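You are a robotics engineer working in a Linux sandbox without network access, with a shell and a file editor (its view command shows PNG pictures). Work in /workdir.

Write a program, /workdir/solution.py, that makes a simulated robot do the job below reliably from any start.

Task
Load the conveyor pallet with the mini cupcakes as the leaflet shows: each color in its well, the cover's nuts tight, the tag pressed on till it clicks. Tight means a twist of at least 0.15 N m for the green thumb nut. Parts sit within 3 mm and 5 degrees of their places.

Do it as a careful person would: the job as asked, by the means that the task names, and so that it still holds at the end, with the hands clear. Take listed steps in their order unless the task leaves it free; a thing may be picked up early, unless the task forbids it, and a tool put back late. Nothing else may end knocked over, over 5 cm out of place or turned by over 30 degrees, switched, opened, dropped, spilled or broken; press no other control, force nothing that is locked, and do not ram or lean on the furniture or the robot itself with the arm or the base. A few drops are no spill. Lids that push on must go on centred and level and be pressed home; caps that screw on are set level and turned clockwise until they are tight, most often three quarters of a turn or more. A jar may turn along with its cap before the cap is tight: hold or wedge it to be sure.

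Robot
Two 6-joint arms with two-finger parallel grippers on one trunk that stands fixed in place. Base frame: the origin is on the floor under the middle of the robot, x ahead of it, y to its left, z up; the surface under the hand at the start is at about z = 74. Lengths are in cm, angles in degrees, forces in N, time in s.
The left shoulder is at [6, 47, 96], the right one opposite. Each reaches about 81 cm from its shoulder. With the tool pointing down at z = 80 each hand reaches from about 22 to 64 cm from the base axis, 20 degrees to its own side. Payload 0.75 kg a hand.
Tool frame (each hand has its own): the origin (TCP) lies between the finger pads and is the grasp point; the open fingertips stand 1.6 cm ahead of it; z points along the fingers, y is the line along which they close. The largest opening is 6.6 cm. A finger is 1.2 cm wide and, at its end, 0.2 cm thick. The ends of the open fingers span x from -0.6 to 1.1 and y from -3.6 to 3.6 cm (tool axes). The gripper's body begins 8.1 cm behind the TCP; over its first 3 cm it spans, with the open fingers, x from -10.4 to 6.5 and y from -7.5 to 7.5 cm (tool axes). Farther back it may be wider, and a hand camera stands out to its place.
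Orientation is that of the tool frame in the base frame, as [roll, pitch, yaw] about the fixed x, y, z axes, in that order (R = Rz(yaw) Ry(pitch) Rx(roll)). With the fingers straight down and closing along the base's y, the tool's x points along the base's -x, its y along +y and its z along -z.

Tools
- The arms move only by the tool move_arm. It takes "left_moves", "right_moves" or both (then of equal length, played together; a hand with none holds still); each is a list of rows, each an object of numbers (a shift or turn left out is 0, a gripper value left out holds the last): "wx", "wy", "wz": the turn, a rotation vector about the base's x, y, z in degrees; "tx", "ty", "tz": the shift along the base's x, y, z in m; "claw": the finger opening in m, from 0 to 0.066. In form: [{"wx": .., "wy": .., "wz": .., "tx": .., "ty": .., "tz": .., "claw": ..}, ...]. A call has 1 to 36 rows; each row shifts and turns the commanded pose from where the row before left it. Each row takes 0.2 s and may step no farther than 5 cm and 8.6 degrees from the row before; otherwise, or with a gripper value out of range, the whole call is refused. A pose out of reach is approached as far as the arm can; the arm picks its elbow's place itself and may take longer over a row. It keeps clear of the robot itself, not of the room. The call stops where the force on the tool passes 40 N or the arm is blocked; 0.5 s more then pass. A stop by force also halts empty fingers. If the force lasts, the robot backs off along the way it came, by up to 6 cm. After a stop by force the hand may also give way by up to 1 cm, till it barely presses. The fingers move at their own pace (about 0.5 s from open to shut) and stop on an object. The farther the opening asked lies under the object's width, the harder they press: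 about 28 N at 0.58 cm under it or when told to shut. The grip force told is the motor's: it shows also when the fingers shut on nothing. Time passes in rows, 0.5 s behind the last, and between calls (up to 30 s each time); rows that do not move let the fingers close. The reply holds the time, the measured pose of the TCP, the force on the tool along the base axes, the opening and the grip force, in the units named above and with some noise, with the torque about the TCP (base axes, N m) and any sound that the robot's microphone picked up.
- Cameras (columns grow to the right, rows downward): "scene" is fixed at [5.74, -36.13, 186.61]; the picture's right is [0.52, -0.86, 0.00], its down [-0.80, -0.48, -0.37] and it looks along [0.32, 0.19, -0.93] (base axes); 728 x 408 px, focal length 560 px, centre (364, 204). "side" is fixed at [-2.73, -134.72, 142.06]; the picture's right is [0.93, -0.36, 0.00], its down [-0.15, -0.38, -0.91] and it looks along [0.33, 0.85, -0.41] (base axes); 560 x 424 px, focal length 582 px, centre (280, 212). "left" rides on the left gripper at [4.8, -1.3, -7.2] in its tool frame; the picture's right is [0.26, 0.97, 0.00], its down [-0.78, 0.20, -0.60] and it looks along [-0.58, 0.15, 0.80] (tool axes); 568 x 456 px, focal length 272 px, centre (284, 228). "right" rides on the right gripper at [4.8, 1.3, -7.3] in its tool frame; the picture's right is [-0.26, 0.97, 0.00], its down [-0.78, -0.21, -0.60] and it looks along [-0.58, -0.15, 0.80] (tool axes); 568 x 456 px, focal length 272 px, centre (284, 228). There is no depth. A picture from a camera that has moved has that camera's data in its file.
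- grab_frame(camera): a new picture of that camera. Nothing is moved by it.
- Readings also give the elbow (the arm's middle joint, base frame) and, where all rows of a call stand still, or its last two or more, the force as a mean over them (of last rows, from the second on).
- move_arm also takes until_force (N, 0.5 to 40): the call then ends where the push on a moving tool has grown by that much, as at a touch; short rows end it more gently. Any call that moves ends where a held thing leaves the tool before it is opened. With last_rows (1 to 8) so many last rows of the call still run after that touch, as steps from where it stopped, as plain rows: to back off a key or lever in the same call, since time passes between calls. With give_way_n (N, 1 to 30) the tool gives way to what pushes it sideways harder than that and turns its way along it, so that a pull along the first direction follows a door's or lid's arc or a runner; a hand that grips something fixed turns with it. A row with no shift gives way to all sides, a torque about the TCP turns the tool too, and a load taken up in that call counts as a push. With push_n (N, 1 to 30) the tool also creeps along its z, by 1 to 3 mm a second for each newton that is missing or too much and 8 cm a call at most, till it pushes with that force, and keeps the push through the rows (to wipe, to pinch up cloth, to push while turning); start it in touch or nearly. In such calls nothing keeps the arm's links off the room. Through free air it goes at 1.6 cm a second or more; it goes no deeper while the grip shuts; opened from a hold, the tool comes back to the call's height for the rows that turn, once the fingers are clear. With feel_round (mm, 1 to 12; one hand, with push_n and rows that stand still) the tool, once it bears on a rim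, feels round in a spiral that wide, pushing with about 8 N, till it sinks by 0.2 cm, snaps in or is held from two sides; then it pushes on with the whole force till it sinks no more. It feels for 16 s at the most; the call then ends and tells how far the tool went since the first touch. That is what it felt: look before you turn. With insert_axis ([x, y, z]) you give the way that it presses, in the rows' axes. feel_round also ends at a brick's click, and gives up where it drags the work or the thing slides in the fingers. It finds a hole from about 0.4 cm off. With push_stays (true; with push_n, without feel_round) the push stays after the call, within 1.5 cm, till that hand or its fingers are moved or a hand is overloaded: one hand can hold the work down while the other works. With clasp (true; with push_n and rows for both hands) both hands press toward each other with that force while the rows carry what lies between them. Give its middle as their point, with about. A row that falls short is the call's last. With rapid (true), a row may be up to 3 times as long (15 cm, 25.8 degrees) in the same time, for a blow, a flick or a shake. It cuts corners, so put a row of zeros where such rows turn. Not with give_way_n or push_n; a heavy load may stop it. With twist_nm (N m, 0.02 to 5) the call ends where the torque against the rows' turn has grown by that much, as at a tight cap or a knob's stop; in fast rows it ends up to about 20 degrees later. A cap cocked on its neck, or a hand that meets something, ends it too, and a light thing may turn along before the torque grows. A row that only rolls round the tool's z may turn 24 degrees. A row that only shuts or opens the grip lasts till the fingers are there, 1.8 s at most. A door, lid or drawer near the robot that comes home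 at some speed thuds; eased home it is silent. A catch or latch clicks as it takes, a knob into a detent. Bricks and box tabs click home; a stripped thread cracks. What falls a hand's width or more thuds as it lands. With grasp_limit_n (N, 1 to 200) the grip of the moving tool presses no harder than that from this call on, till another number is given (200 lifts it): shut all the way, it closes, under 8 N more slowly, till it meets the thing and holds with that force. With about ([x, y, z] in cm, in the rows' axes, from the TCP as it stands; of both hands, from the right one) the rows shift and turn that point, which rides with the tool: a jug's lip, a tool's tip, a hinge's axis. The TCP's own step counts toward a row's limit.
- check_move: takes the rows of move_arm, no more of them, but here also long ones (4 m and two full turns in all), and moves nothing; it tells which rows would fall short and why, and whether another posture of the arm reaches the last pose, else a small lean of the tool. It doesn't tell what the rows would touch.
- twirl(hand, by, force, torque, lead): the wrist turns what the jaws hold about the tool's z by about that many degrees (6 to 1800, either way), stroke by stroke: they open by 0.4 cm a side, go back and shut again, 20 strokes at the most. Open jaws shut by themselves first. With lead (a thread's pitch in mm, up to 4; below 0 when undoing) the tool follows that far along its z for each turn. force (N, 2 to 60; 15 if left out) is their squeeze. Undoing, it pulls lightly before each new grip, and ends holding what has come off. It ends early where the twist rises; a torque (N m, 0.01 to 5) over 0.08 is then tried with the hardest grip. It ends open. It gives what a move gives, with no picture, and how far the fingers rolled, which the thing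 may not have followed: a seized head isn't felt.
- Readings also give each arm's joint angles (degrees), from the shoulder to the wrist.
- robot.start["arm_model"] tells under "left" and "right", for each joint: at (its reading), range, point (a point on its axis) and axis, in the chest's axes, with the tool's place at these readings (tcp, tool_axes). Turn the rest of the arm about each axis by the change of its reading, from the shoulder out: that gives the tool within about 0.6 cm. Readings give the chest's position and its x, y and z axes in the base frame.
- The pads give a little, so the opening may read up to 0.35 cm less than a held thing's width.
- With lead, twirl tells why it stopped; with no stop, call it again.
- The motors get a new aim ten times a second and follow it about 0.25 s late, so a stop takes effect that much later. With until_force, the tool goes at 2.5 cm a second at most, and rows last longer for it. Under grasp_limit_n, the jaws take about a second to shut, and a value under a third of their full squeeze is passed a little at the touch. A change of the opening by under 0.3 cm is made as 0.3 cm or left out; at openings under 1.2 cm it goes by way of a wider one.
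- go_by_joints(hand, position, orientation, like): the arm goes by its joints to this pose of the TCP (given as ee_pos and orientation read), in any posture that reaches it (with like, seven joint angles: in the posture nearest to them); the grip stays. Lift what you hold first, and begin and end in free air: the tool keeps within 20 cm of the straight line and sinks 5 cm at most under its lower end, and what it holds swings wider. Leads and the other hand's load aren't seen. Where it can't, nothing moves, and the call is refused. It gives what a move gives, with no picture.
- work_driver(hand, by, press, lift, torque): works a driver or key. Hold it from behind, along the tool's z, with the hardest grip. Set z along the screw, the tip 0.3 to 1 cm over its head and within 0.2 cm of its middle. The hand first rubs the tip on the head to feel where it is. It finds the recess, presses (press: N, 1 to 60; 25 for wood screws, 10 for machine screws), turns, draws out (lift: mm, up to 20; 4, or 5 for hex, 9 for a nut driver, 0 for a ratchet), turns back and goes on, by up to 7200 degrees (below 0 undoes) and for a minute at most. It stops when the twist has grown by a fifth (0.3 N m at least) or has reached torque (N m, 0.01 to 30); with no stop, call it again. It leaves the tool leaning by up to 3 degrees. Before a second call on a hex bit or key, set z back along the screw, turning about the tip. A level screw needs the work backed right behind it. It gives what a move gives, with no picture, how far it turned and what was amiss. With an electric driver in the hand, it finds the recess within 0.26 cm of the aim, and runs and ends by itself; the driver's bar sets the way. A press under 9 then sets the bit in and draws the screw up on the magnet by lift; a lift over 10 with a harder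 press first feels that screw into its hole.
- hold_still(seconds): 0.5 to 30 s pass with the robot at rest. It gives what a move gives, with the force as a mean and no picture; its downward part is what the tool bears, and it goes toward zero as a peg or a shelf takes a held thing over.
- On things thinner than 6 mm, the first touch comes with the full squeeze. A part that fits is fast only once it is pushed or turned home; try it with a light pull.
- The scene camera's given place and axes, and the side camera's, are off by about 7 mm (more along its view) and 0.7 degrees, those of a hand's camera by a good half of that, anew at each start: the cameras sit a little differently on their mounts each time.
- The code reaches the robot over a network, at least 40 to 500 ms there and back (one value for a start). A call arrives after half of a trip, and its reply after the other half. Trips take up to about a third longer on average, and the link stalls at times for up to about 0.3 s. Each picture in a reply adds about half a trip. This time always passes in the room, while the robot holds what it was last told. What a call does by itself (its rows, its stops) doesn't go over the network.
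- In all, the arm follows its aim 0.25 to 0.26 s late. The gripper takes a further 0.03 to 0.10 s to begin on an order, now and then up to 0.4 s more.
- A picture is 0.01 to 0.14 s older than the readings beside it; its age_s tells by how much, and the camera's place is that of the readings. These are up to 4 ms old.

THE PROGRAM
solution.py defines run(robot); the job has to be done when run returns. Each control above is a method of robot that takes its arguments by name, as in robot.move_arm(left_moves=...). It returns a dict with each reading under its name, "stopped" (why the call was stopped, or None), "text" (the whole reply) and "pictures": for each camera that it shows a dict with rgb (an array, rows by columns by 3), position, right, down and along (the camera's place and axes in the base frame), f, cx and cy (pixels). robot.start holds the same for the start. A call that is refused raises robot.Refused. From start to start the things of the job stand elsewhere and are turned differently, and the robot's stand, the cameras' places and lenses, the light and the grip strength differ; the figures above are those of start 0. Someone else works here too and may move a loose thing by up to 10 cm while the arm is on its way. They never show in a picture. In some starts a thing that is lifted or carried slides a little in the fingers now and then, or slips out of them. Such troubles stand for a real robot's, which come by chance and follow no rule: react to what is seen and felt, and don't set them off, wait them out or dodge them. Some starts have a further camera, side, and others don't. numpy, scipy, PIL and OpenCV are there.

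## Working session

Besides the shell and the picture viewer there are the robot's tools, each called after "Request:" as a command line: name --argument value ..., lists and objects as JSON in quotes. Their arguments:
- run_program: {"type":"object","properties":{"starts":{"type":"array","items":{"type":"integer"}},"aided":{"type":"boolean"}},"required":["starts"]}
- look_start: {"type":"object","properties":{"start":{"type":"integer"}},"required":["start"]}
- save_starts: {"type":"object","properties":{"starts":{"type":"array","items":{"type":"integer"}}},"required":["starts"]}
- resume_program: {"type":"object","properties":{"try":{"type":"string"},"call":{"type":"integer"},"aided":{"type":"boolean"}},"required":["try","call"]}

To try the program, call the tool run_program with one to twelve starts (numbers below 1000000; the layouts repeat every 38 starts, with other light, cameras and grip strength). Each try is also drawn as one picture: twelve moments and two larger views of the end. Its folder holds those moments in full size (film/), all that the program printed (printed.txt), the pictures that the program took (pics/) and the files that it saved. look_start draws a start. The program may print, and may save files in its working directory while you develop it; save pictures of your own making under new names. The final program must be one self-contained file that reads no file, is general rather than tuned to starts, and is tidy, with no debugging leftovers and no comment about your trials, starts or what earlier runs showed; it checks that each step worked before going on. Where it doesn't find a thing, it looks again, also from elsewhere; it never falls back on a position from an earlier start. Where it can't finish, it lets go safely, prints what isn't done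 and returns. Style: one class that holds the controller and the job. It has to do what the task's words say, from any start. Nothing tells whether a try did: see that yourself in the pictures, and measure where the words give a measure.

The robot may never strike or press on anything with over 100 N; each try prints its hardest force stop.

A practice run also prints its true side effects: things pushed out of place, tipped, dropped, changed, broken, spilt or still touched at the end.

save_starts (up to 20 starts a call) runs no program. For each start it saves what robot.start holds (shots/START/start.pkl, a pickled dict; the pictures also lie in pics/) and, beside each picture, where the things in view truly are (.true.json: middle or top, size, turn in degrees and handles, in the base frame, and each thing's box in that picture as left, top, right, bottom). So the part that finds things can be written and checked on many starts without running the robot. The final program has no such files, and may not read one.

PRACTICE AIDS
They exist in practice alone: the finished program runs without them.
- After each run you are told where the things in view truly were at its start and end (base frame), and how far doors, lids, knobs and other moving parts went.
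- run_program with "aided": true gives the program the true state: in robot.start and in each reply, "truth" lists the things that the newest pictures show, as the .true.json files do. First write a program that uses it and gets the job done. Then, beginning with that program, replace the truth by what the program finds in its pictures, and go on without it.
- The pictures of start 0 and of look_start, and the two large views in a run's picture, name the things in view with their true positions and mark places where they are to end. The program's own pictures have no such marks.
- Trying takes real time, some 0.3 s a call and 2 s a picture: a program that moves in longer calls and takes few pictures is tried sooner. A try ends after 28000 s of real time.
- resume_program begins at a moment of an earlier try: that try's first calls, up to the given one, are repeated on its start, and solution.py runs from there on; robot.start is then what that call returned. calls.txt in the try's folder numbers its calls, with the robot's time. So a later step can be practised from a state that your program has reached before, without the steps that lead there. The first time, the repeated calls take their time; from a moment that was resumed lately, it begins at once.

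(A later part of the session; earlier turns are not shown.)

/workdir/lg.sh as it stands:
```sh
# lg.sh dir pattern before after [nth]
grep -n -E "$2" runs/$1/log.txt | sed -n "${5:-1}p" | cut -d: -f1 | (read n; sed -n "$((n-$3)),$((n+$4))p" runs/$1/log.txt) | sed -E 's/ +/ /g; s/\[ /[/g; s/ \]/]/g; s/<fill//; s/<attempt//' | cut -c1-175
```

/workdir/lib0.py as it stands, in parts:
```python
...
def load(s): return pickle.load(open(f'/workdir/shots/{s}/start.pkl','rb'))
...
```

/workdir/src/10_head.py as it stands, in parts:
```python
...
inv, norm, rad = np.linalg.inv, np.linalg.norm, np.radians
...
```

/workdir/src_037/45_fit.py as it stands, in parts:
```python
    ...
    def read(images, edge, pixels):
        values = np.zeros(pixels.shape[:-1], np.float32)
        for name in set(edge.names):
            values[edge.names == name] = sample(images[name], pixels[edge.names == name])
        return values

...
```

```bash
cd /workdir && sed -n 1290,1665p solution.py
```

```text
            if plan:
                self.take(part, plan)
                return plan.hand, part.seat.pose @ plan.turn
            if not part.colour and not plan_carry(part.kind, self.pose(part), self.seat_of(part), [], seating=True):
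                self.workplace = None
                break
            nearest = sorted((other for other in self.loose_parts() if other.colour),
                             key=lambda other: norm((self.pose(other) - self.pose(part))[:3, 3]))
            if not any(self.put_aside(other) for other in nearest[:3]):
                break
        raise RuntimeError(f"no hand can bring the {name_of(part)} to its place")

    def stud_reach(self, shift=(0, 0, 0)):
        seats = [self.seat_of(part, shift) for part in self.load if part.kind == "nut"]
        return max(away(nearest_hand(seat), seat) for seat in seats)

    def plan_slide(self):
        """How far to slide the pallet, so that upright hands reach its studs and all seats are easy to reach,
        how each hand holds its stud on the way (not at all if it may stay), and whether that place suits all parts."""
        pallet, loose = self.pose(self.pallet), self.loose_parts()
        starts = [self.pose(part) for part in loose]
        outlines = [apply(start, footprint(part.kind)) for part, start in zip(loose, starts)]
        large = self.obstacles(*(thing for thing in self.things if thing.parent or thing.colour), self.pallet)
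        walls = np.vstack([np.zeros((1, 3))] + [apply(pose, footprint(kind)) for kind, pose in large])
        costs = {}
        for shift in ((x, y, 0) for x in np.arange(-21, 7, 1.5) for y in np.arange(-24, 25, 1.5)):
            slides, strip = any(shift), apply(pallet, footprint("pallet"))[:, 0].min() + shift[0] - self.table[0][0]
            if slides and (sweep_gap(pallet, shift, walls).min() < 1.5 or strip < 5.3):
                continue
            self.pair_up(shift)
            short = max(0, self.stud_reach(shift) - (55.8 if slides else 57.3))
            costs[shift] = slides + 0.05 * norm(shift) + 20 * (short > 0) + short + sum(
                effort(part.kind, start, self.seat_of(part, shift)) * (0.5 if part.colour else 1.2)
                + slides * (sweep_gap(pallet, shift, outline).min() < 1.5)
                for part, start, outline in zip(loose, starts, outlines))
        boxed_in = [(part.kind, start) for part, start in zip(loose, starts)
                    if part.colour and not plan_carry(part.kind, start, start, large)]
        choices = []
        for shift in sorted(costs, key=costs.get):
            holds = self.stud_holds(shift, large) if any(shift) else {}
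            if holds is not None:
                plans = [plan_carry(part.kind, start, self.seat_of(part, shift), [], seating=True)
                         for part, start in zip(loose, starts) if not part.colour]
                plans += [plan_carry(kind, start, start, self.once_loaded(shift)) for kind, start in boxed_in]
                choices.append((costs[shift] + 15 * plans.count(None), shift, holds, all(plans)))
                if all(plans) or len(choices) > 30:
                    break
        _, shift, holds, suits = min(choices)
        self.pair_up(shift)
        return np.array(shift), holds, suits

    def stud_holds(self, shift, obstacles):
        """Each hand's pose in the pallet's axes as it holds the stud on its side for a slide, or None."""
        pallet, holds = self.pose(self.pallet), {}
        studs = sorted((frame((x, y, 0)) for x, y in STUDS), key=lambda stud: -(pallet @ stud)[1, 3])
        for hand, stud in zip(HANDS, studs):
            plan = plan_carry("stud", pallet @ stud, frame(shift) @ pallet @ stud, obstacles, hands=[hand])
            if plan is None:
                return None
            holds[hand] = stud @ plan.hold
        return holds

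    def once_loaded(self, shift):
        """The large obstacles, as they will be when the pallet has slid and its cover is on."""
        return ([(part.kind, self.seat_of(part, shift)) for part in (self.nest, self.cover)]
                + [("pallet", frame(shift) @ self.pose(self.pallet))] + self.obstacles(self.pallet, *self.load))

    def slide_paths(self, shift, starts):
        count = int(norm(shift) / 0.7) + 3
        return {hand: [frame(shift * part) @ start for part in (1 - np.cos(np.linspace(0, np.pi, count))) / 2]
                for hand, start in starts.items()}

    def slide(self, shift, holds):
        """Draws the pallet over the table, each hand by one of its studs."""
        self.park(*HANDS)
        for hand, hold in holds.items():
            self.reach_for(hand, self.pallet, hold, GRIPS["stud"].opening)
        for hand in HANDS:
            self.close_on(hand, "stud")
        before = np.mean([self.pose(hand)[:3, 3] for hand in HANDS], 0)
        try:
            self.follow(self.slide_paths(shift, {hand: self.pose(hand) for hand in HANDS}))
        finally:
            went = (np.mean([self.pose(hand)[:3, 3] for hand in HANDS], 0) - before) * (1, 1, 0)
            self.attach(self.pallet, None, np.r_[0.4, 0.4, 0.01, rad([0.1, 0.1, 2])],
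                        frame(went) @ self.pose(self.pallet))
        self.follow({hand: [self.pose(hand)] for hand in HANDS})
        for hand in HANDS:
            self.grip(hand, GRIPS["stud"].opening)
        for hand in HANDS:
            self.rise(hand, 8)
            self.expect(hand, self.pallet)

    def clear_up(self, shift, holds):
        """Puts aside the small parts that are in the way of the slide, or that the loaded pallet would cut off."""
        pallet = self.pose(self.pallet)
        hands = sum(self.slide_paths(shift, {hand: pallet @ hold for hand, hold in holds.items()}).values(), [])
        loaded = self.once_loaded(shift)

        def blocks(kind, pose):
            return bool(holds) and (sweep_gap(pallet, shift, apply(pose, footprint(kind))).min() < 1.5
                                    or gaps(hands, hand_points(GRIPS["stud"].opening), [(kind, pose)]).min() < 0.6)

        def in_the_way(kind, pose):
            plan = not blocks(kind, pose) and plan_carry(kind, pose, pose, loaded)
            return not plan or plan.cost > 9

        for _ in self.load:
            parts = [part for part in self.loose_parts() if part.colour and in_the_way(part.kind, self.pose(part))]
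            parts.sort(key=lambda part: (part.kind != "cupcake", -self.pose(part)[1, 3]))
            if not any(self.put_aside(part, shift, in_the_way) for part in parts):
                break
        for part in parts:
            if blocks(part.kind, self.pose(part)):
                raise RuntimeError(f"the {name_of(part)} is in the pallet's way")

    def make_room(self):
        for _ in range(3):
            shift, holds, suits = self.plan_slide()
            self.clear_up(shift, holds)
            if holds:
                self.slide(shift, holds)
            if not holds or suits and self.stud_reach() < 57.5:
                break
        self.workplace = self.pose(self.pallet)

    # ------------------------------------------------------------ the leaflet's steps

    def ear_views(self, hand):
        """Takes the hand's camera to one slanting view after another of the pallet's end on its side."""
        end = min(apply(self.pose(self.pallet), [(0.75 * x, y, STUD_TOP) for x, y in STUDS]),
                  key=lambda point: norm(point - SHOULDER[hand]))
        slant = bearing(hand, end) - yaw_of(self.pose(self.pallet))
        across = [swing for swing in (0, -15, 15, -30, 30) if abs(np.sin(slant + rad(swing))) > 0.55]
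        self.grip(hand, OPEN)
        return (distance for distance in (21, 25, 29) if self.aim_camera(hand, end, distance, 29, swings=across))

    def ears_off(self, plate):
        """How far the hole in each of the plate's ears is from its seat, in the pallet's axes."""
        holes = apply(self.relation(plate, self.pallet)[0], [(x, y, 0) for x, y in STUDS])
        return holes[np.argsort(-holes[:, 0])] - [(x, y, SEAT[plate.kind]) for x, y in STUDS]

    def sits(self, plate, first):
        """Looks at each of the plate's ears from its own side, and tells whether both are down over their studs."""
        self.loosen(plate, SLACK_ASKEW)
        seen = []
        for hand in (first, OTHER[first]):
            seen.append(any(self.look(hand, *self.marks(), plate)[-1] for _ in self.ear_views(hand)))
            self.park(hand)
        return all(seen) and norm(self.ears_off(plate), axis=1).max() < 0.55

    def set_on_studs(self, plate):
        """Puts the nest or the cover over the studs, while the other hand's camera watches the far one.
        Gives the hand that watched."""
        hand, place = self.fetch(plate)
        helper, top = OTHER[hand], STUD_TOP - SEAT[plate.kind]

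        def ear_height(hand):
            """How high the higher ear is over its seat; inf if that isn't seen. From right above, the clear cover
            and the nest under it can't be told apart, so only the helper looks at those."""
            self.check_hold(hand)
            own = self.look(hand, self.pallet, *[plate] * (plate is self.nest))
            *shown, seen = self.look(helper, *self.marks(), plate)
            if not any(shown + own[:1]):
                raise RuntimeError("the pallet isn't where it should be")
            return np.inf if seen is False else self.ears_off(plate)[:, 2].max()

        self.travel(hand, self.tool_for(hand, self.pallet, place, 6.5 if plate is self.cover else 4.5))
        if not any(self.ear_views(helper)):
            helper = hand
        ear_height(hand)
        self.move(hand, self.tool_for(hand, self.pallet, place, top + 1.4), step=1.2)
        ear_height(hand)
        self.wiggle_on(hand, place, top, 0.35, ear_height, twist=rad(3), deepest=1.0)
        self.lower(hand, self.pallet, place, -0.25)
        if ear_height(hand) > 0.6 * top:
            raise RuntimeError(f"the {plate.kind} doesn't go down")
        self.lower(hand, self.pallet, place, 0.0)
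        self.let_go(hand, self.pallet, place, np.r_[0.1, 0.1, 0.1, rad([0.5, 0.3, 0.4])])
        self.rise(hand, 7)
        return helper

    def fit_plate(self, plate):
        if self.over_seat(plate) and self.sits(plate, HANDS[0]):
            return
        helper = self.set_on_studs(plate)
        if not self.sits(plate, helper):
            raise RuntimeError(f"the {plate.kind} doesn't sit in its place")

    def seat_cupcake(self, cupcake):
        hand, place = self.fetch(cupcake)
        self.set_down(hand, self.pallet, place)
        self.check_seat(hand, cupcake, 0.6)

    def roll(self, hand, degrees, count):
        """Rows that turn the tool about its own axis, clockwise as seen from behind it."""
        return [row_of(np.r_[0, 0, 0, self.arms[hand].command[:3, 2] * rad(degrees / count)])] * count + [{}]

    def turn_nut(self, hand, squeeze):
        """Four strokes, forth with the fingers shut and back with them open."""
        forth = [{"claw": 0.0}] + self.roll(hand, STROKE, 3)
        back = [{"claw": TURN_OPENING / 100}] + self.roll(hand, -STROKE, 3)
        self.play({hand: (forth + back) * 3 + forth}, grasp_limit_n=squeeze)
        self.arms[hand].command = self.arms[hand].command @ upright((0, 0, 0), rad(STROKE))

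    def is_tight(self, hand):
        """A slow stroke, clear of the cover, that ends where the nut stands well more than the least twist."""
        self.grip(hand, 0, grasp_limit_n=FIRM)
        if self.play({hand: self.roll(hand, 32, 10)}, twist_nm=TIGHT + 0.05)["stopped"]:
            return True
        self.play({hand: [{"claw": TURN_OPENING / 100}] + self.roll(hand, -32, 2)})
        return False

    def set_on_stud(self, nut):
        hand, place = self.fetch(nut)
        top = STUD_TOP - SEAT["nut"]
        self.hover(hand, self.pallet, place, 4.5, top + 0.35)
        self.wiggle_on(hand, place, top, 0.1, self.height_of)
        self.lower(hand, self.pallet, place, top - 0.3)
        self.let_go(hand, self.pallet, raised(place, top - 0.2), np.r_[0.05, 0.05, 0.15, rad([1, 1, 0])])

    def screw_on(self, nut):
        """Sets the nut on its stud and turns it, firmly once it is nearly down on the cover, till it is tight."""
        if not self.over_seat(nut):
            self.set_on_stud(nut)
        hand, inward = nearest_hand(self.seat_of(nut)), 0 if nut.seat.pose[0, 3] < 0 else np.pi
        hold = nut.seat.pose @ hold_for("nut", inward, TURN_LEAN) @ upright((0, 0, 0), rad(-STROKE / 2))
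        if norm((self.pose(hand) - self.pose(nut))[:3, 3]) > 4:
            self.park(OTHER[hand])
            self.reach_for(hand, nut, inv(self.relation(nut, self.pallet)[0]) @ hold, GRIPS["nut"].opening)
        self.loosen(self.pallet, [0.2, 0.2, 0, 0, 0, rad(0.8)])
        self.loosen(nut, [0, 0, 0.4, 0, 0, 0])
        state, doubt = self.state.copy(), self.doubt.copy()
        for _ in range(24):
            self.grip(hand, TURN_OPENING)
            state[self.pallet.at] = self.state[self.pallet.at]          # the pallet may creep under the strokes,
            self.state, self.doubt = state.copy(), doubt.copy()         # but the same view again adds no certainty
            if not self.look(hand, self.pallet, nut)[1]:
                raise RuntimeError("the nut isn't on its stud")
            self.settle(hand, self.pose(self.pallet) @ hold, 0.1)
            down = self.relation(nut, self.pallet)[0][2, 3] < SEAT["nut"] + 0.22
            if down and self.is_tight(hand):
                break
            self.turn_nut(hand, FIRM if down else GRIPS["nut"].squeeze)
        else:
            raise RuntimeError("the nut doesn't get tight")
        self.grip(hand, GRIPS["nut"].opening)
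        self.rise(hand)
        self.resume_control(hand)
        self.check_seat(hand, nut, 0.35)

    def set_on_pin(self, tag):
        hand, place = self.fetch(tag)
        top = PIN_TOP - SEAT["tag"]
        self.hover(hand, self.pallet, place, 4.5, top + 0.35)
        self.wiggle_on(hand, place, top, 0.35, self.height_of)
        self.let_go(hand, self.pallet, raised(place, 0.1), np.r_[0.1, 0.1, 0.2, rad([2, 2, 0])])
        self.rise(hand, 4)
        self.check_seat(hand, tag, 0.5)

    def press_on(self, tag):
        """Sets the tag on its pin and presses on it with the shut fingers, harder by steps, until it clicks."""
        if not self.over_seat(tag):
            self.set_on_pin(tag)
        plan = plan_carry("tag", self.seat_of(tag), self.seat_of(tag), self.obstacles(tag), seating=True)
        if plan is None:
            raise RuntimeError("no hand reaches the tag")
        hand, tips = plan.hand, inv(self.relation(tag, self.pallet)[0]) @ tag.seat.pose @ frame(turn=plan.hold[:3, :3])
        toe = 0.8 if plan.hold[2, 0] < -0.05 else 0.35          # leaning fingers touch with their corner
        self.park(OTHER[hand])
        self.clicked = False
        for aside in (0.0, -0.25, 0.25):
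            self.reach_for(hand, tag, raised(tips, 2.3) @ frame((-toe - aside, 0, -TIP)), 0.0)
            self.move(hand, raised(self.pose(hand), -0.45), step=0.3, free=False)
            self.push_down(hand)
            self.rise(hand)
            if self.clicked:
                break
        else:
            raise RuntimeError("the tag hasn't clicked")
        self.grip(hand, GRIPS["tag"].opening)
        self.check_seat(hand, tag, 0.35)

    def push_down(self, hand):
        try:
            for push in range(14, 100, 7):
                self.arms[hand].push = push
                reply = self.follow({hand: [self.pose(hand)]})
                if self.clicked or norm(reply[hand + "_ft_force"]) > 35:
                    break
        finally:
            self.arms[hand].push = 0.0

    # ------------------------------------------------------------ the job

    def get_ready(self):
        for hand in HANDS:
            if not self.arms[hand].parked:
                self.resume_control(hand)
                halfway = tool_pose([30, 30 * SIDE[hand], 102], rad(-35) * SIDE[hand])
                self.move(hand, raised(self.pose(hand), 3), halfway, PARKED[hand], step=4.0)
                self.arms[hand].parked = True
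        self.survey()
        for hand in HANDS:
            self.calibrate(hand)

    def fill(self, seats):
        """Fills one more of a step's seats: the hardest to reach first, but last those that need both hands."""
        def rank(part):
            cost = effort(part.kind, self.pose(part), self.seat_of(part))
            return part.parent is None, cost >= 5, -cost

        moved = self.workplace is None or norm((self.pose(self.pallet) - self.workplace)[:3, 3]) > 2
        if moved and self.cover.parent is None:
            self.make_room()
        self.pair_up()
        part = min((part for part in self.load if not part.done and any(part.seat is seat for seat in seats)), key=rank)
        {"nest": self.fit_plate, "cupcake": self.seat_cupcake, "cover": self.fit_plate,
         "nut": self.screw_on, "tag": self.press_on}[part.kind](part)
        part.done = True

    def lose(self, part):
        """A part that has left the fingers is sought anew; over the pallet, first right under where it was."""
        pose = self.pose(part)
        if self.over_pallet(part, pose):
            under = upright([*pose[:2, 3], TABLE + SEAT[part.kind] + 0.3], yaw_of(pose))
            self.attach(part, self.pallet, SLACK_FALLEN, inv(self.pose(self.pallet)) @ under)
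        else:
            part.parent = part.base = None

    def withdraw(self):
        """Puts back what a hand still holds, and takes the hands away."""
        for hand in sorted(HANDS, key=lambda hand: self.held_by(hand) is not None):
            part = self.held_by(hand)
            if part and not self.holds(hand, part.kind):
                self.lose(part)
                part = None
            if not self.arms[hand].parked:
                if not part:
                    self.grip(hand, min(OPEN, self.opening(hand) + 1.2))
                self.rise(hand, 4 if self.pose(hand)[2, 3] < 95 else 0)
                self.resume_control(hand)
                if part:
                    self.travel(hand, self.tool_for(hand, *self.taken_from, 2.0))
                    self.look(hand, self.guide_to(part))
                    self.lower(hand, *self.taken_from, 0.0)
                    self.let_go(hand, *self.taken_from, SLACK_RESTING)
                    self.rise(hand)
                self.park(hand)

    def attempt(self, step, *arguments):
        """Does a step; after a mishap it puts things back, looks the table over and tries again."""
        for again in range(5):
            try:
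                if again and step != self.withdraw:
                    self.withdraw()
                    self.survey()
                step(*arguments)
                return True
            except (RuntimeError, np.linalg.LinAlgError, self.robot.Refused) as mishap:
                print(f"At {self.reply['clock']:.0f} s: {mishap}")
        return False

    def work(self):
        if self.attempt(self.get_ready):
            all(self.attempt(self.fill, step) for step in STEPS for _ in step)
        if not self.attempt(self.withdraw):
            print("The hands could not be taken away.")
        left = [name_of(part) for part in self.load if not part.done]
        print("Not done: " + ", ".join(left) if left else "The pallet is loaded.")


def run(robot):
    PalletLoader(robot).work()
```

```bash
cd /workdir && cat chk.py; ls runs | tail -15; ls runs/042_start2033; cat cupev.py | head -60
```

```text
# rows: start | pallet x y yaw | nest x y yaw | pink white brown white brown pink (x y) | cover x y yaw | nut nut tag (x y)
import sys,numpy as np
W={'p':[(-6.8,3.4),(6.8,-3.4)],'w':[(0,3.4),(-6.8,-3.4)],'b':[(6.8,3.4),(0,-3.4)]}
for l in sys.stdin:
    v=[float(x) for x in l.split()]; s=int(v[0]); P=np.array(v[1:3]); z=lambda i:complex(*(np.array(v[i:i+2])-P))
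    yaw=np.angle((z(22)-z(24))*np.sign(((z(22)-z(24))*np.exp(-1j*np.radians(v[3]))).real)); r=np.exp(-1j*yaw)
    d=lambda i,S:min(abs(z(i)*r-complex(*q)) for q in S); a=lambda t:abs((t-v[3]+90)%180-90)
    print(s,'nest %.2f/%d'%(d(4,[(0,0)]),a(v[6])),'cakes',' '.join('%.2f'%d(7+2*k,W[c]) for k,c in enumerate('pwbwbp')),'cover %.2f/%d'%(d(19,[(0,0)]),a(v[21])),'nuts',*('%.2f'%d(i,[(13.7,0),(-13.7,0)]) for i in(22,24)),'tag %.2f'%d(26,[(13.8,-5.6)]))
041_start2227
041_start2231
041_start2235
042_start2025
042_start2026
042_start2027
042_start2028
042_start2029
042_start2030
042_start2031
042_start2032
042_start2033
042_start2034
042_start2035
042_start2036
calls.txt
film
film.png
pics
printed.txt
solution.py
import sys,glob,pickle,numpy as np
src=sys.argv[1]
import tools
from tools import *
exec(''.join(open(f).read() for f in sorted(glob.glob('/workdir/%s/*.py'%src))))
def refit(e,T,step,spread):
    px(e); thing=SimpleNamespace(kind=T[0],colour=T[1]); others=[(k,inv(p)) for k,c,p in e['things'] if p is not T[2]]
    mask=finger_mask(e['pic'],inv(e['tools'][e['cam']])@e['eye'],e['opening'][e['cam']]) if e['cam'] in HANDS else np.zeros(e['pic']['rgb'].shape[:2],np.uint8)
    hid=lambda points,pixels,pose:(mask[tuple(pixels.round().astype(int).T[::-1])]>0)|obscured(thing,apply(e['eye']@pose,points),e['eye'][:3,3],others)
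    P=inv(e['eye'])@T[2]
    f=fit_edges(e['pic'],thing,P@nudge(step),np.diag(spread**2),hid)
    if f: f.off=own_step(P,f.pose)
    return f
rng=np.random.default_rng(1); R=[]
sp=np.r_[.15,.15,.08,rad([.7,.7,.7])]
for st in (0,1,2,4,5,6,8,9,10,11,12,24):
    L=rl('027_start%d'%st)
    for n,e in L.items():
        if e['cam'] in HANDS and any(f[0]=='cupcake' for f in e['fits']) and (n%3==0 or any(f[0]=='cupcake' and f[1] is False for f in e['fits'])):
            T=min((t for t in e['things'] if t[0]=='cupcake'),key=lambda t:norm((t[2]-e['tools'][e['cam']])[:2,3]))
            f=refit(e,T,sp*rng.normal(size=6)*.7,sp)
            if f: R.append((st,n,T[1],f.part,f.length,f.surprise,norm(f.off[:2])))
            del e['pic']['rgb']
for c in('white','brown','pink'):
    a=np.array([r[3:] for r in R if r[2]==c]); print(src,c,len(a),'part pct',np.percentile(a[:,0],[0,5,25,50]),'off',np.percentile(a[:,3],[50,90,100]),'surp',np.percentile(a[:,2],[50,90,100]))
print([(r[0],r[1],r[2],round(r[3],2)) for r in R if r[3]<.7])
```

```bash
cd /workdir && cat tools.py | head -80; cat exp_base.py; cat exp_head.py; cat e0.py; cat mk.sh; ls runs | sed 's/_.*//' | sort | uniq -c | tail -20; ls runs/040_start2010 | head
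```

```text
import glob,pickle,sys
import labsrc; exec(labsrc.source())
from an import grid
from scipy import ndimage as ndi
from plot import plot
np.set_printoptions(suppress=True,precision=2,linewidth=200)
def rlog(run): return pickle.load(open(glob.glob(f'/workdir/runs/{run}')[0]+'/log.pkl','rb'))
def views_of(log,kind,tag=None,k=0):
    out=[]
    for e in log:
        if e['cam'] in HANDS and (tag is None or e['tag']==tag):
            P=[p for kk,c,p in e['things'] if kk==kind][k]
            out.append((e['pic'],inv(e['eye'])@P,finger_mask(e['pic'],inv(e['tools'][e['cam']])@e['eye'],e['reply'][e['cam']+'_grip_width'])))
    return out
def ticks(im,x0,x1,y0,y1,res,txt=''):
    st=.5 if x1-x0<7 else 1
    for x in np.arange(np.ceil(x0/st)*st,x1,st): X=int((x-x0)*res); cv2.line(im,(X,0),(X,6),(255,0,0)); cv2.putText(im,'%g'%x,(X-10,16),0,.33,(255,0,0))
    for y in np.arange(np.ceil(y0/st)*st,y1,st): Y=int((y1-y)*res); cv2.line(im,(0,Y),(6,Y),(255,0,0)); cv2.putText(im,'%g'%y,(8,Y+3),0,.33,(255,0,0))
    cv2.putText(im,txt,(40,im.shape[0]-5),0,.4,(255,255,0)); return im
def stack(views,z,x0,x1,y0,y1,res,maxd=35,grad=False,gain=1,plane='xy'):
    u,v=np.meshgrid(x0+(np.arange(int((x1-x0)*res))+.5)/res,y1-(np.arange(int((y1-y0)*res))+.5)/res)
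    X=np.stack({'xy':[u,v,0*u+z],'xz':[u,0*u+z,v],'yz':[0*u+z,u,v]}[plane],-1); acc=0;W=1e-6
    for p,M,mask in views:
        C=apply(M,X); q=project(p,C); w=(sample(np.pad(1-mask[1:-1,1:-1],1).astype(np.float32),q)>.99)&(norm(C,axis=-1)<maxd)&(C[...,2]>1)
        im=cv2.remap(p['rgb'],*np.moveaxis(q.astype(np.float32),-1,0),cv2.INTER_CUBIC).astype(np.float32)
        if grad:
            g=np.sqrt(im.mean(2)+10); g=np.hypot(ndi.gaussian_filter(g,1.5,order=(0,1)),ndi.gaussian_filter(g,1.5,order=(1,0))); im=np.repeat((g*res/grad).clip(0,1)[...,None]*400,3,2)
        acc=acc+im*w[...,None];W=W+w[...,None]
    return ticks((gain*acc/W).clip(0,255).astype(np.uint8).copy(),x0,x1,y0,y1,res,'%s %g'%(plane,z))
def overlay(e,S=1,gamma=.7,label=''):
    im=cv2.resize((255*(e['pic']['rgb']/255.)**gamma).astype(np.uint8),None,fx=S,fy=S,interpolation=cv2.INTER_CUBIC)
    for kind,ok,f in e.get('fits',[]):
        if f:
            for u,g in zip(f[0],f[1]): cv2.circle(im,tuple(int(round(x*4)) for x in (u+.5)*S-.5),4,((0,255,0) if ok else (255,255,0)) if g else (255,0,0),-1,shift=2)
    cv2.putText(im,label+' '+e['tag']+' '+e['cam'],(4,im.shape[0]-6),0,.45,(255,255,0))
    return im
import os
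from PIL import Image
def rl(run):
    d=glob.glob(f'/workdir/runs/{run}')[0]; log=pickle.load(open(d+'/log.pkl','rb'))
    fs=sorted((f for f in glob.glob(d+'/pics/*.png') if not os.path.basename(f).startswith('000')),key=lambda f:int(os.path.basename(f).split('_')[0]))
    assert len(fs)==len(log),(len(fs),len(log))
    for e,f in zip(log,fs): e['file']=f; e['run']=os.path.basename(d)
    return {e['n']:e for e in log}
def px(e):
    if 'rgb' not in e['pic']: e['pic']['rgb']=np.array(Image.open(e['file']).convert('RGB'))
    return e
def sheet(ims,cols,name):
    h=max(i.shape[0] for i in ims); w=max(i.shape[1] for i in ims); rows=-(-len(ims)//cols)
    out=np.zeros((rows*h,cols*w,3),np.uint8)
    for k,i in enumerate(ims): out[k//cols*h:k//cols*h+i.shape[0],k%cols*w:k%cols*w+i.shape[1]]=i
    Image.fromarray(out).save(name)


import pickle,sys,time
TRIES=5
np.set_printoptions(suppress=True,precision=2,linewidth=200)
KIND={'conveyor pallet':'pallet','nest plate':'nest','clear cover':'cover','green thumb nut':'nut','orange tag':'tag'}
MID={'cupcake':2.7,'nut':.8,'tag':.9,'nest':1.8,'cover':3.9,'pallet':1.9}
class Lab(PalletLoader):
    def __init__(s,robot):
        s.log=[]; s.out=open('log.txt','w'); s.truth=robot.start.get('truth'); s.npic=0; s.last_fit=None
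        super().__init__(robot)
    def say(s,*a): print(*a,file=s.out,flush=True)
    def where(s):
        f=sys._getframe(2); n=[]
        while f and len(n)<4:
            if f.f_code.co_name not in('move','follow','look','expect','<listcomp>','<genexpr>','grab','play','wrapped','observe'): n.append(f.f_code.co_name)
            f=f.f_back
        return '<'.join(n[:3])
    def grab(s,c):
        r=s.robot.grab_frame(camera=c); p=r['pictures'][c]; s.truth=r.get('truth'); s.npic+=1
        s.log.append(dict(cam=c,n=s.npic,tag=s.where(),clock=s.reply['clock'],pic={k:v for k,v in p.items() if k!='rgb'},truth=s.truth,fits=[],opening={h:s.opening(h) for h in HANDS}))
        s.note(); return p
    def note(s):
        e=s.log[-1]; e.update(eye=s.pose(s.cameras[e['cam']]),tools={h:s.pose(h) for h in HANDS},things=[(t.kind,t.colour,s.pose(t)) for t in s.things])
    def off(s,t):
        T=[a for a in s.truth or [] if KIND.get(a['name'],'cupcake' if 'mini' in a['name'] else None)==t.kind and (not t.colour or t.colour in a['name'])]
        if not T: return ''
        m=apply(s.pose(t),[0,0,MID[t.kind]]); a=min(T,key=lambda a:norm(m-a['centre']))
        return 'true %s tilt %s off %s'%(a['centre'],a['tilt'],m-a['centre'])
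    def observe(s,c,p,t):
        f=super().observe(c,p,t); l=s.last_fit; e=s.log[-1]
        M=s.relation(t,t.parent)[0] if t.parent else None
        s.say('   #%d'%s.npic,e['tag'].split('<')[0],c,name_of(t),'ok' if f else 'BAD',*(('p%.2f l%d s%.0f'%(l.part,l.length,l.surprise),) if l else ()),s.off(t),*(('rel',M[:3,3],'tl %.1f'%np.degrees(np.arccos(min(1,s.pose(t)[2,2])))) if t.parent else ()))
        e['fits'].append((t.kind,f,l and (l.edge.pixels.astype(np.float32),l.good,None))); s.note()
        return f
    def play(s,rows,**o):
        try: return super().play(rows,**o)
        finally:
            r=s.reply
            if r['stopped'] or r.get('heard') or 'heard' in r['text']: s.say('!!! t%.0f'%r['clock'],s.where(),r['stopped'],r.get('heard'),[l for l in r['text'].split('\n') if 'heard' in l])
    def follow(s,paths,free=False,**o):
        r=super().follow(paths,free,**o)
        for h,ps in paths.items():
            e=pose_error(ps[-1],s.pose(h)); s.say('t%.0f'%r['clock'],s.where(),h,ps[-1][:3,3],'err',e[:3],np.degrees(e[3:]).round(1),'F',r[h+'_ft_force'],'w',r[h+'_grip_width'],'push %d'%s.arms[h].push if s.arms[h].push else '')
        return r
    def close_on(s,h,k):
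        try: super().close_on(h,k)
        finally: s.say('GRIP',h,k,s.opening(h),s.reply[h+'_grasp_force'])
    def turn_nut(s,h,q):
        super().turn_nut(h,q); s.say('ROLL',h,'(48, 4, %d)'%(25 if q>20 else 15),s.reply[h+'_moment'][2],'w',s.opening(h))
    def is_tight(s,h):
        q=s.arms[h].joints[5]; m=super().is_tight(h); s.say('TEST',h,m,'rolled %.0f'%np.degrees(s.arms[h].joints[5]-q),s.opening(h),s.reply[h+'_grasp_force']); return m
    def sits(s,p,h):
        r=super().sits(p,h); s.say('SITS',p.kind,r,norm(s.ears_off(p),axis=1),s.ears_off(p).ravel(),s.off(p)); return r
    def withdraw(s): s.say('== WITHDRAW'); super().withdraw()
    def attempt(s,step,*a):
        for again in range(TRIES):
            try:
                if again and step!=s.withdraw: s.withdraw(); s.survey()
                step(*a); return True
            except (RuntimeError,s.robot.Refused) as m:
                print(f"At {s.reply['clock']:.0f} s: {m}"); s.say('== MISHAP',m)
        return False
    def save(s): pickle.dump(s.log,open('log.pkl','wb'))
def traced(name):
    def wrapped(s,*a,**k):
        s.say('== %s t%.0f'%(name,s.reply['clock']),*[name_of(x) if hasattr(x,'kind') else '%s lean %.0f cost %.1f'%(x.hand,np.degrees(np.arccos(-x.hold[2,2])),x.cost) if hasattr(x,'hold') else x if isinstance(x,np.ndarray) else '' for x in a])
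        try: return getattr(PalletLoader,name)(s,*a,**k)
        except Exception as e: s.say('== FAILED',name,repr(e)); raise
    setattr(Lab,name,wrapped)
for n in 'survey calibrate take put_aside slide fit_plate seat_cupcake screw_on press_on'.split(): traced(n)
def run(robot):
    s=Lab(robot)
    try: s.work()
    finally: s.save()
import numpy as np, pickle
from scipy.spatial.transform import Rotation as Ro
DOWN=np.diag([-1.,1,-1])
def Rz(a): return Ro.from_euler('z',a,degrees=True).as_matrix()
def Ry(a): return Ro.from_euler('y',a,degrees=True).as_matrix()
def Rx(a): return Ro.from_euler('x',a,degrees=True).as_matrix()
class X:
    def __init__(s,robot):
        s.robot=robot; s.last=robot.start; s.log=[]; s.moves=[]; s.tag=''
        s.T={t['name']:t for t in robot.start['truth']}
        s.cmd={h:[np.array(robot.start[h+'_ee_pos']),Ro.from_euler('xyz',robot.start[h+'_orientation'],degrees=True).as_matrix()] for h in('left','right')}
    def path(s,h,pts,claw=None,still=0,**kw):
        rows=[]
        for p,R in pts:
            p0,R0=s.cmd[h]; d=(np.array(p)-p0)/100; w=Ro.from_matrix(R@R0.T).as_rotvec(degrees=True)
            rows.append(dict(tx=d[0],ty=d[1],tz=d[2],wx=w[0],wy=w[1],wz=w[2])); s.cmd[h]=[np.array(p,float),R]
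        rows+=[dict(tx=0.0)]*still
        if claw is not None: rows[0]=dict(rows[0],claw=claw)
        return s.rec(h,s.robot.move_arm(**{h+'_moves':rows},**kw))
    def rec(s,h,r):
        s.last=r; s.moves.append((h,s.tag,s.cmd[h],{k:v for k,v in r.items() if k not in('pictures',)})); return r
    def go(s,h,p,R,claw=None,still=0,step=3,**kw):
        p0,R0=s.cmd[h]; d=np.array(p)-p0; w=Ro.from_matrix(R@R0.T).as_rotvec(degrees=True)
        n=int(max(1,np.ceil(np.linalg.norm(d)/step),np.ceil(np.linalg.norm(w)/8)))
        return s.path(h,[(p0+d*k/n,Ro.from_rotvec(w*k/n,degrees=True).as_matrix()@R0) for k in range(1,n+1)],claw,still,**kw)
    def hold(s,h,t): return s.rec(h,s.robot.hold_still(seconds=t))
    def pic(s,c):
        r=s.robot.grab_frame(camera=c); s.log.append((c,s.tag,r['pictures'][c],len(s.moves)-1,r.get('truth'))); return r
    def save(s): pickle.dump((s.log,s.moves,dict(s.robot.start)),open('log.pkl','wb'))

#!/bin/bash
(python3 labsrc.py; cat exp_base.py $1) > solution.py
      1 023
      6 024
      2 025
      3 026
     12 027
      6 028
      1 029
     12 030
     12 031
     12 032
      4 033
      8 034
      6 035
      8 036
     12 037
     12 038
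      1 039
      8 040
     10 041
     12 042
calls.txt
film
film.png
log.pkl
log.txt
pics
printed.txt
solution.py
```

```bash
cd /workdir && cat > q1.py <<'E'
import pickle,glob,numpy as np
L=pickle.load(open('runs/040_start2010/log.pkl','rb'))
e=L[-1]
for t in e['truth']: print(t)
E
python q1.py; for r in 027 030 031 034 035 036 040 041; do ls runs/${r}_*/log.pkl 2>/dev/null | wc -l; done
```

```text
{'name': 'conveyor pallet', 'centre': [48.2, -3.1, 75.9], 'size': [32.0, 15.6, 3.8], 'yaw': -89.0, 'tilt': 0, 'foot_top_z': [74.0, 77.8]}
{'name': 'nest plate', 'centre': [50.9, -30.2, 78.0], 'size': [30.8, 14.0, 3.6], 'yaw': -146.0, 'tilt': 11, 'foot_top_z': [73.2, 82.8]}
{'name': 'pink mini cupcake', 'centre': [58.5, -28.8, 76.7], 'size': [4.5, 4.5, 5.5], 'yaw': 56.0, 'tilt': 0, 'foot_top_z': [74.0, 79.5]}
{'name': 'white mini cupcake', 'centre': [40.6, 22.7, 76.7], 'size': [4.5, 4.5, 5.5], 'yaw': -70.0, 'tilt': 0, 'foot_top_z': [74.0, 79.5]}
{'name': 'brown mini cupcake', 'centre': [49.1, -27.0, 76.7], 'size': [4.5, 4.5, 5.5], 'yaw': -9.0, 'tilt': 0, 'foot_top_z': [74.0, 79.5]}
{'name': 'white mini cupcake', 'centre': [36.3, -31.9, 76.7], 'size': [4.5, 4.5, 5.5], 'yaw': 42.0, 'tilt': 0, 'foot_top_z': [74.0, 79.5]}
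{'name': 'brown mini cupcake', 'centre': [53.5, 24.1, 76.7], 'size': [4.5, 4.5, 5.5], 'yaw': -9.0, 'tilt': 0, 'foot_top_z': [74.0, 79.5]}
{'name': 'pink mini cupcake', 'centre': [35.6, -12.1, 76.7], 'size': [4.5, 4.5, 5.5], 'yaw': 132.0, 'tilt': 0, 'foot_top_z': [74.0, 79.5]}
{'name': 'clear cover', 'centre': [60.4, 37.4, 77.9], 'size': [30.8, 14.0, 7.9], 'yaw': 170.0, 'tilt': 0, 'foot_top_z': [74.0, 81.9]}
{'name': 'green thumb nut', 'centre': [63.6, 17.8, 74.8], 'size': [2.8, 2.6, 1.6], 'yaw': -170.0, 'tilt': 0, 'foot_top_z': [74.0, 75.6]}
{'name': 'green thumb nut', 'centre': [48.8, 16.2, 74.8], 'size': [2.8, 2.6, 1.6], 'yaw': -178.0, 'tilt': 0, 'foot_top_z': [74.0, 75.6]}
{'name': 'orange tag', 'centre': [33.1, 0.8, 74.9], 'size': [2.4, 2.4, 1.8], 'yaw': 55.0, 'tilt': 0, 'foot_top_z': [74.0, 75.8]}
{'name': 'cupcake pallet leaflet', 'centre': [85.0, -10.2, 87.3], 'size': [42.0, 19.3, 26.5], 'yaw': -94.0, 'tilt': 0, 'foot_top_z': [74.0, 100.5]}
12
12
12
8
6
8
8
10
```

```bash
cd /workdir && cat > q2.py <<'E'
import pickle,glob,numpy as np,os
np.set_printoptions(suppress=True,precision=2,linewidth=200)
W=[(-6.8,3.4),(0,3.4),(6.8,3.4),(-6.8,-3.4),(0,-3.4),(6.8,-3.4)]
R=[]
for f in sorted(glob.glob('runs/0[234]*/log.pkl')):
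    if int(f[5:8])<27: continue
    try: L=pickle.load(open(f,'rb'))
    except Exception as e: continue
    if not L or not L[-1].get('truth'): continue
    last={}
    fin=None
    for e in L:
        T=e['truth'] or []
        nuts=[t for t in T if 'nut' in t['name'] and t['centre'][2]>77]
        if len(nuts)==2 and sum('mini' in t['name'] for t in T)==6 and any(t['name']=='nest plate' for t in T): fin=e
    if fin is None: continue
    T=fin['truth']; z=lambda t:complex(*t['centre'][:2])
    P=[t for t in T if t['name']=='conveyor pallet'][0]; nuts=[t for t in T if 'nut' in t['name']]
    d=z(nuts[0])-z(nuts[1]); yaw=np.angle(d*np.sign((d*np.exp(-1j*np.radians(P['yaw']))).real))
    P0=(z(P)+z(nuts[0])+z(nuts[1]))/3
    N=[t for t in T if t['name']=='nest plate'][0]
    # the tool at each set-down
    sets=[e for e in L if e['tag'].startswith('set_down<seat_cupcake') and e['cam'] in('left','right')]
    for t in T:
        if 'mini' in t['name']:
            q=(z(t)-P0)*np.exp(-1j*yaw); w=min(W,key=lambda w:abs(q-complex(*w))); off=(q-complex(*w))
            offn=off-(z(N)-P0)*np.exp(-1j*yaw)
            best=None
            for e in sets:
                pal=[p for k,c,p in e['things'] if k=='pallet'][0]; tool=np.linalg.inv(pal)@e['tools'][e['cam']]
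                if abs(complex(*tool[:2,3])-complex(*w))<2.5: best=(e,tool)
            if best:
                e,tool=best; head=np.arctan2(-tool[1,0],-tool[0,0]); lean=np.degrees(np.arccos(-tool[2,2]))
                o=off*np.exp(-1j*head)
                R.append((int(f[5:8]),e['cam']=='left',lean,o.real,o.imag,abs(off),abs(offn),t['tilt'],t['centre'][2],abs(z(N)-P0)))
R=np.array(R); print(len(R))
print('all',np.percentile(R[:,5],[50,90,97,100]),'vs nest',np.percentile(R[:,6],[50,90,97,100]),'nest',np.percentile(R[:,9],[50,90,100]),'tilt',np.bincount(R[:,7].astype(int)))
for h in(0,1):
  for lo,hi in((0,4),(4,14),(14,40)):
    a=R[(R[:,1]==h)&(R[:,2]>=lo)&(R[:,2]<hi)]
    if len(a): print(h,lo,hi,len(a),'mean',a[:,3:5].mean(0),'sd',a[:,3:5].std(0),'max',a[:,5].max())
E
python q2.py
```

```text
204
all [0.13 0.23 0.29 0.73] vs nest [0.14 0.21 0.23 0.26] nest [0.07 0.14 0.51] tilt [204]
0 0 4 66 mean [-0.03  0.05] sd [0.12 0.11] max 0.6752211949761657
0 4 14 63 mean [-0.03  0.05] sd [0.12 0.15] max 0.731346984173259
0 14 40 20 mean [-0.03  0.01] sd [0.12 0.1 ] max 0.26690148916875167
1 0 4 29 mean [-0.03  0.  ] sd [0.1  0.09] max 0.26875059134328355
1 4 14 20 mean [-0.07  0.02] sd [0.12 0.07] max 0.2880553087958045
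1 14 40 6 mean [-0.02 -0.01] sd [0.12 0.07] max 0.16888525011783026
```

```bash
cd /workdir && cat > q3.py <<'E'
import pickle,glob,numpy as np,os
np.set_printoptions(suppress=True,precision=3,linewidth=200)
inv=np.linalg.inv
W=[(-6.8,3.4),(0,3.4),(6.8,3.4),(-6.8,-3.4),(0,-3.4),(6.8,-3.4)]
R=[]
z=lambda t:complex(*t['centre'][:2])
for f in sorted(glob.glob('runs/0[234]*/log.pkl')):
    if int(f[5:8])<27: continue
    try: L=pickle.load(open(f,'rb'))
    except Exception as e: continue
    if not L or not L[-1].get('truth'): continue
    for i,e in enumerate(L):
        if not(e['tag'].startswith('set_down<seat_cupcake') and e['cam'] in('left','right')): continue
        h=L[i-1]
        if 'hover' not in h['tag']: continue
        def rel(e):
            T=e['truth']; P=[t for t in T if t['name']=='conveyor pallet']
            pal=[p for k,c,p in e['things'] if k=='pallet'][0]; tool=e['tools'][e['cam']]
            k,c,cup=min((t for t in e['things'] if t[0]=='cupcake'),key=lambda t:np.linalg.norm((t[2]-tool)[:2,3]))
            C=[t for t in T if c in t['name'] and 'mini' in t['name']]
            if not P or not C: return None
            C=min(C,key=lambda t:abs(z(t)-complex(*cup[:2,3])))
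            yaw=np.arctan2(pal[1,0],pal[0,0])
            mid=(inv(pal)@cup@[0,0,2.7,1]); foot=(inv(pal)@cup)[:3,3]
            q=(z(C)-z(P[0]))*np.exp(-1j*yaw); w=complex(*min(W,key=lambda w:abs(q-complex(*w))))
            t=inv(pal)@tool; head=np.exp(-1j*np.arctan2(-t[1,0],-t[0,0]))
            return dict(true=(q-w)*head,est=(complex(*mid[:2])-w)*head,foot=(complex(*foot[:2])-w)*head,tilt=C['tilt'],c=c,lean=np.degrees(np.arccos(-t[2,2])),z=C['centre'][2],yerr=(np.degrees(yaw)-P[0]['yaw']+180)%360-180)
        a,b=rel(h),rel(e)
        if a and b: R.append((f,e['n'],e['cam'],a,b))
print(len(R))
def st(name,v):
    v=np.array(v); print('%-28s mean %.3f %.3f  sd %.3f %.3f'%(name,v.real.mean(),v.imag.mean(),v.real.std(),v.imag.std()),np.percentile(abs(v),[50,90,97,100]))
R=[r for r in R if abs(r[4]['true'])<0.6]
for sel,S in [('all',R)]+[(c,[r for r in R if r[3]['c']==c]) for c in('pink','white','brown')]+[(c,[r for r in R if r[2]==c]) for c in('left','right')]:
    print(sel,len(S))
    st('hover true',[r[3]['true'] for r in S]); st('hover est',[r[3]['est'] for r in S]); st('hover est-true',[r[3]['est']-r[3]['true'] for r in S])
    st('final true',[r[4]['true'] for r in S]); st('final est',[r[4]['est'] for r in S]); st('final est-true',[r[4]['est']-r[4]['true'] for r in S])
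    st('final - hover bias',[r[4]['true']-(r[3]['true']-r[3]['est']) for r in S])
print(np.bincount([r[3]['tilt'] for r in R]))
pickle.dump(R,open('q3.pkl','wb'))
E
python q3.py; bash lg.sh 040_start2011 seat_cupcake 0 32 2 2>/dev/null || ls runs | grep ^040
```

```text
416
all 416
hover true                   mean -0.042 -0.007  sd 0.147 0.126 [0.159 0.301 0.373 0.634]
hover est                    mean 0.043 -0.013  sd 0.122 0.099 [0.13  0.246 0.347 0.455]
hover est-true               mean 0.085 -0.006  sd 0.104 0.094 [0.123 0.251 0.333 0.707]
final true                   mean -0.041 -0.003  sd 0.125 0.098 [0.134 0.244 0.286 0.416]
final est                    mean -0.059 -0.010  sd 0.098 0.070 [0.112 0.204 0.247 0.329]
final est-true               mean -0.018 -0.007  sd 0.075 0.073 [0.088 0.158 0.194 0.263]
final - hover bias           mean 0.044 -0.009  sd 0.113 0.098 [0.117 0.249 0.316 0.685]
pink 138
hover true                   mean -0.020 0.014  sd 0.155 0.122 [0.162 0.308 0.401 0.449]
hover est                    mean 0.051 -0.018  sd 0.136 0.087 [0.141 0.256 0.35  0.455]
hover est-true               mean 0.072 -0.032  sd 0.099 0.088 [0.11  0.246 0.32  0.451]
final true                   mean -0.015 0.009  sd 0.136 0.095 [0.145 0.245 0.288 0.416]
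final est                    mean -0.042 -0.014  sd 0.107 0.061 [0.106 0.204 0.248 0.301]
final est-true               mean -0.027 -0.023  sd 0.079 0.072 [0.097 0.16  0.197 0.263]
final - hover bias           mean 0.057 -0.023  sd 0.120 0.079 [0.122 0.261 0.302 0.364]
white 139
hover true                   mean -0.059 -0.023  sd 0.135 0.133 [0.156 0.299 0.37  0.634]
hover est                    mean 0.047 -0.011  sd 0.116 0.111 [0.131 0.247 0.352 0.44 ]
hover est-true               mean 0.106 0.011  sd 0.099 0.103 [0.135 0.253 0.349 0.707]
final true                   mean -0.069 0.006  sd 0.105 0.106 [0.127 0.242 0.275 0.355]
final est                    mean -0.071 -0.002  sd 0.082 0.076 [0.115 0.194 0.249 0.268]
final est-true               mean -0.002 -0.007  sd 0.069 0.076 [0.084 0.157 0.187 0.227]
final - hover bias           mean 0.037 0.017  sd 0.112 0.118 [0.109 0.263 0.334 0.685]
brown 139
hover true                   mean -0.048 -0.011  sd 0.148 0.120 [0.162 0.29  0.331 0.515]
hover est                    mean 0.030 -0.010  sd 0.112 0.097 [0.119 0.228 0.296 0.403]
hover est-true               mean 0.078 0.001  sd 0.111 0.084 [0.121 0.241 0.297 0.526]
final true                   mean -0.039 -0.022  sd 0.126 0.090 [0.135 0.24  0.266 0.332]
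final est                    mean -0.063 -0.013  sd 0.102 0.071 [0.121 0.212 0.24  0.329]
final est-true               mean -0.024 0.009  sd 0.075 0.065 [0.086 0.158 0.19  0.245]
final - hover bias           mean 0.039 -0.021  sd 0.104 0.088 [0.116 0.211 0.255 0.465]
left 110
hover true                   mean -0.075 -0.033  sd 0.139 0.126 [0.163 0.305 0.396 0.515]
hover est                    mean 0.052 0.005  sd 0.107 0.105 [0.136 0.231 0.289 0.38 ]
hover est-true               mean 0.127 0.038  sd 0.102 0.089 [0.145 0.267 0.411 0.526]
final true                   mean -0.089 0.004  sd 0.103 0.097 [0.134 0.241 0.283 0.416]
final est                    mean -0.078 -0.014  sd 0.084 0.075 [0.12  0.199 0.242 0.251]
final est-true               mean 0.011 -0.018  sd 0.070 0.074 [0.081 0.158 0.209 0.263]
final - hover bias           mean 0.038 0.042  sd 0.115 0.094 [0.103 0.267 0.331 0.465]
right 306
hover true                   mean -0.031 0.003  sd 0.149 0.125 [0.155 0.297 0.349 0.634]
hover est                    mean 0.040 -0.019  sd 0.127 0.096 [0.126 0.252 0.352 0.455]
hover est-true               mean 0.070 -0.022  sd 0.101 0.090 [0.112 0.234 0.304 0.707]
final true                   mean -0.024 -0.005  sd 0.127 0.098 [0.136 0.244 0.286 0.332]
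final est                    mean -0.052 -0.008  sd 0.102 0.068 [0.11  0.204 0.25  0.329]
final est-true               mean -0.028 -0.003  sd 0.074 0.072 [0.09  0.158 0.193 0.245]
final - hover bias           mean 0.047 -0.027  sd 0.112 0.093 [0.121 0.239 0.302 0.685]
[204 160  23  18   8   2   1]
```

```bash
cd /workdir && ls runs | grep -E "^04[01]"; grep -n "== seat_cupcake" -A 34 runs/040_start2002/log.txt 2>/dev/null | sed -n 1,110p | cut -c1-230
```

```text
040_start2010
040_start2018
040_start2101
040_start2107
040_start2113
040_start2119
040_start2125
040_start2131
041_start2010
041_start2203
041_start2207
041_start2211
041_start2215
041_start2219
041_start2223
041_start2227
041_start2231
041_start2235
```

```bash
cd /workdir && grep -n "== seat_cupcake" -A 34 runs/041_start2203/log.txt | sed -n 1,72p | cut -c1-220; cat > q4.py <<'E'
import glob,re,numpy as np
np.set_printoptions(suppress=True,precision=3,linewidth=200)
A=[];B=[];N=[]
for f in sorted(glob.glob('runs/0[34]*/log.txt')):
    L=open(f).read().split('\n')
    for i,l in enumerate(L):
        if 'lower<set_down<seat_cupcake' in l and ' err ' in l:
            g=lambda l:[[float(x) for x in m.split()] for m in re.findall(r'\[([-0-9. e]+)\]',l)]
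            a=g(l); b=g(L[i-1]) if ' err ' in L[i-1] else None
            A.append(a[1]+a[2]); 
            if b: B.append(b[1]+b[2])
            k=0
            while 'settle' in L[i-1-k]: k+=1
            N.append(k)
A=np.array(A);B=np.array(B)
print(len(A),'lower',A.mean(0),A.std(0),np.percentile(np.hypot(A[:,0],A[:,1]),[50,90,97,100]))
print(len(B),'settle',B.mean(0),B.std(0),np.percentile(np.hypot(B[:,0],B[:,1]),[50,90,97,100]),np.bincount(N))
E
python q4.py
```

```text
306 lower [-0.011 -0.008 -0.105 -0.021  0.031  0.002] [0.07  0.079 0.115 0.168 0.155 0.126] [0.078 0.17  0.223 0.331]
296 settle [-0.009 -0.015  0.002 -0.025  0.018 -0.005] [0.075 0.073 0.143 0.169 0.167 0.123] [0.071 0.17  0.231 0.342] [ 10  21  35 240]
```

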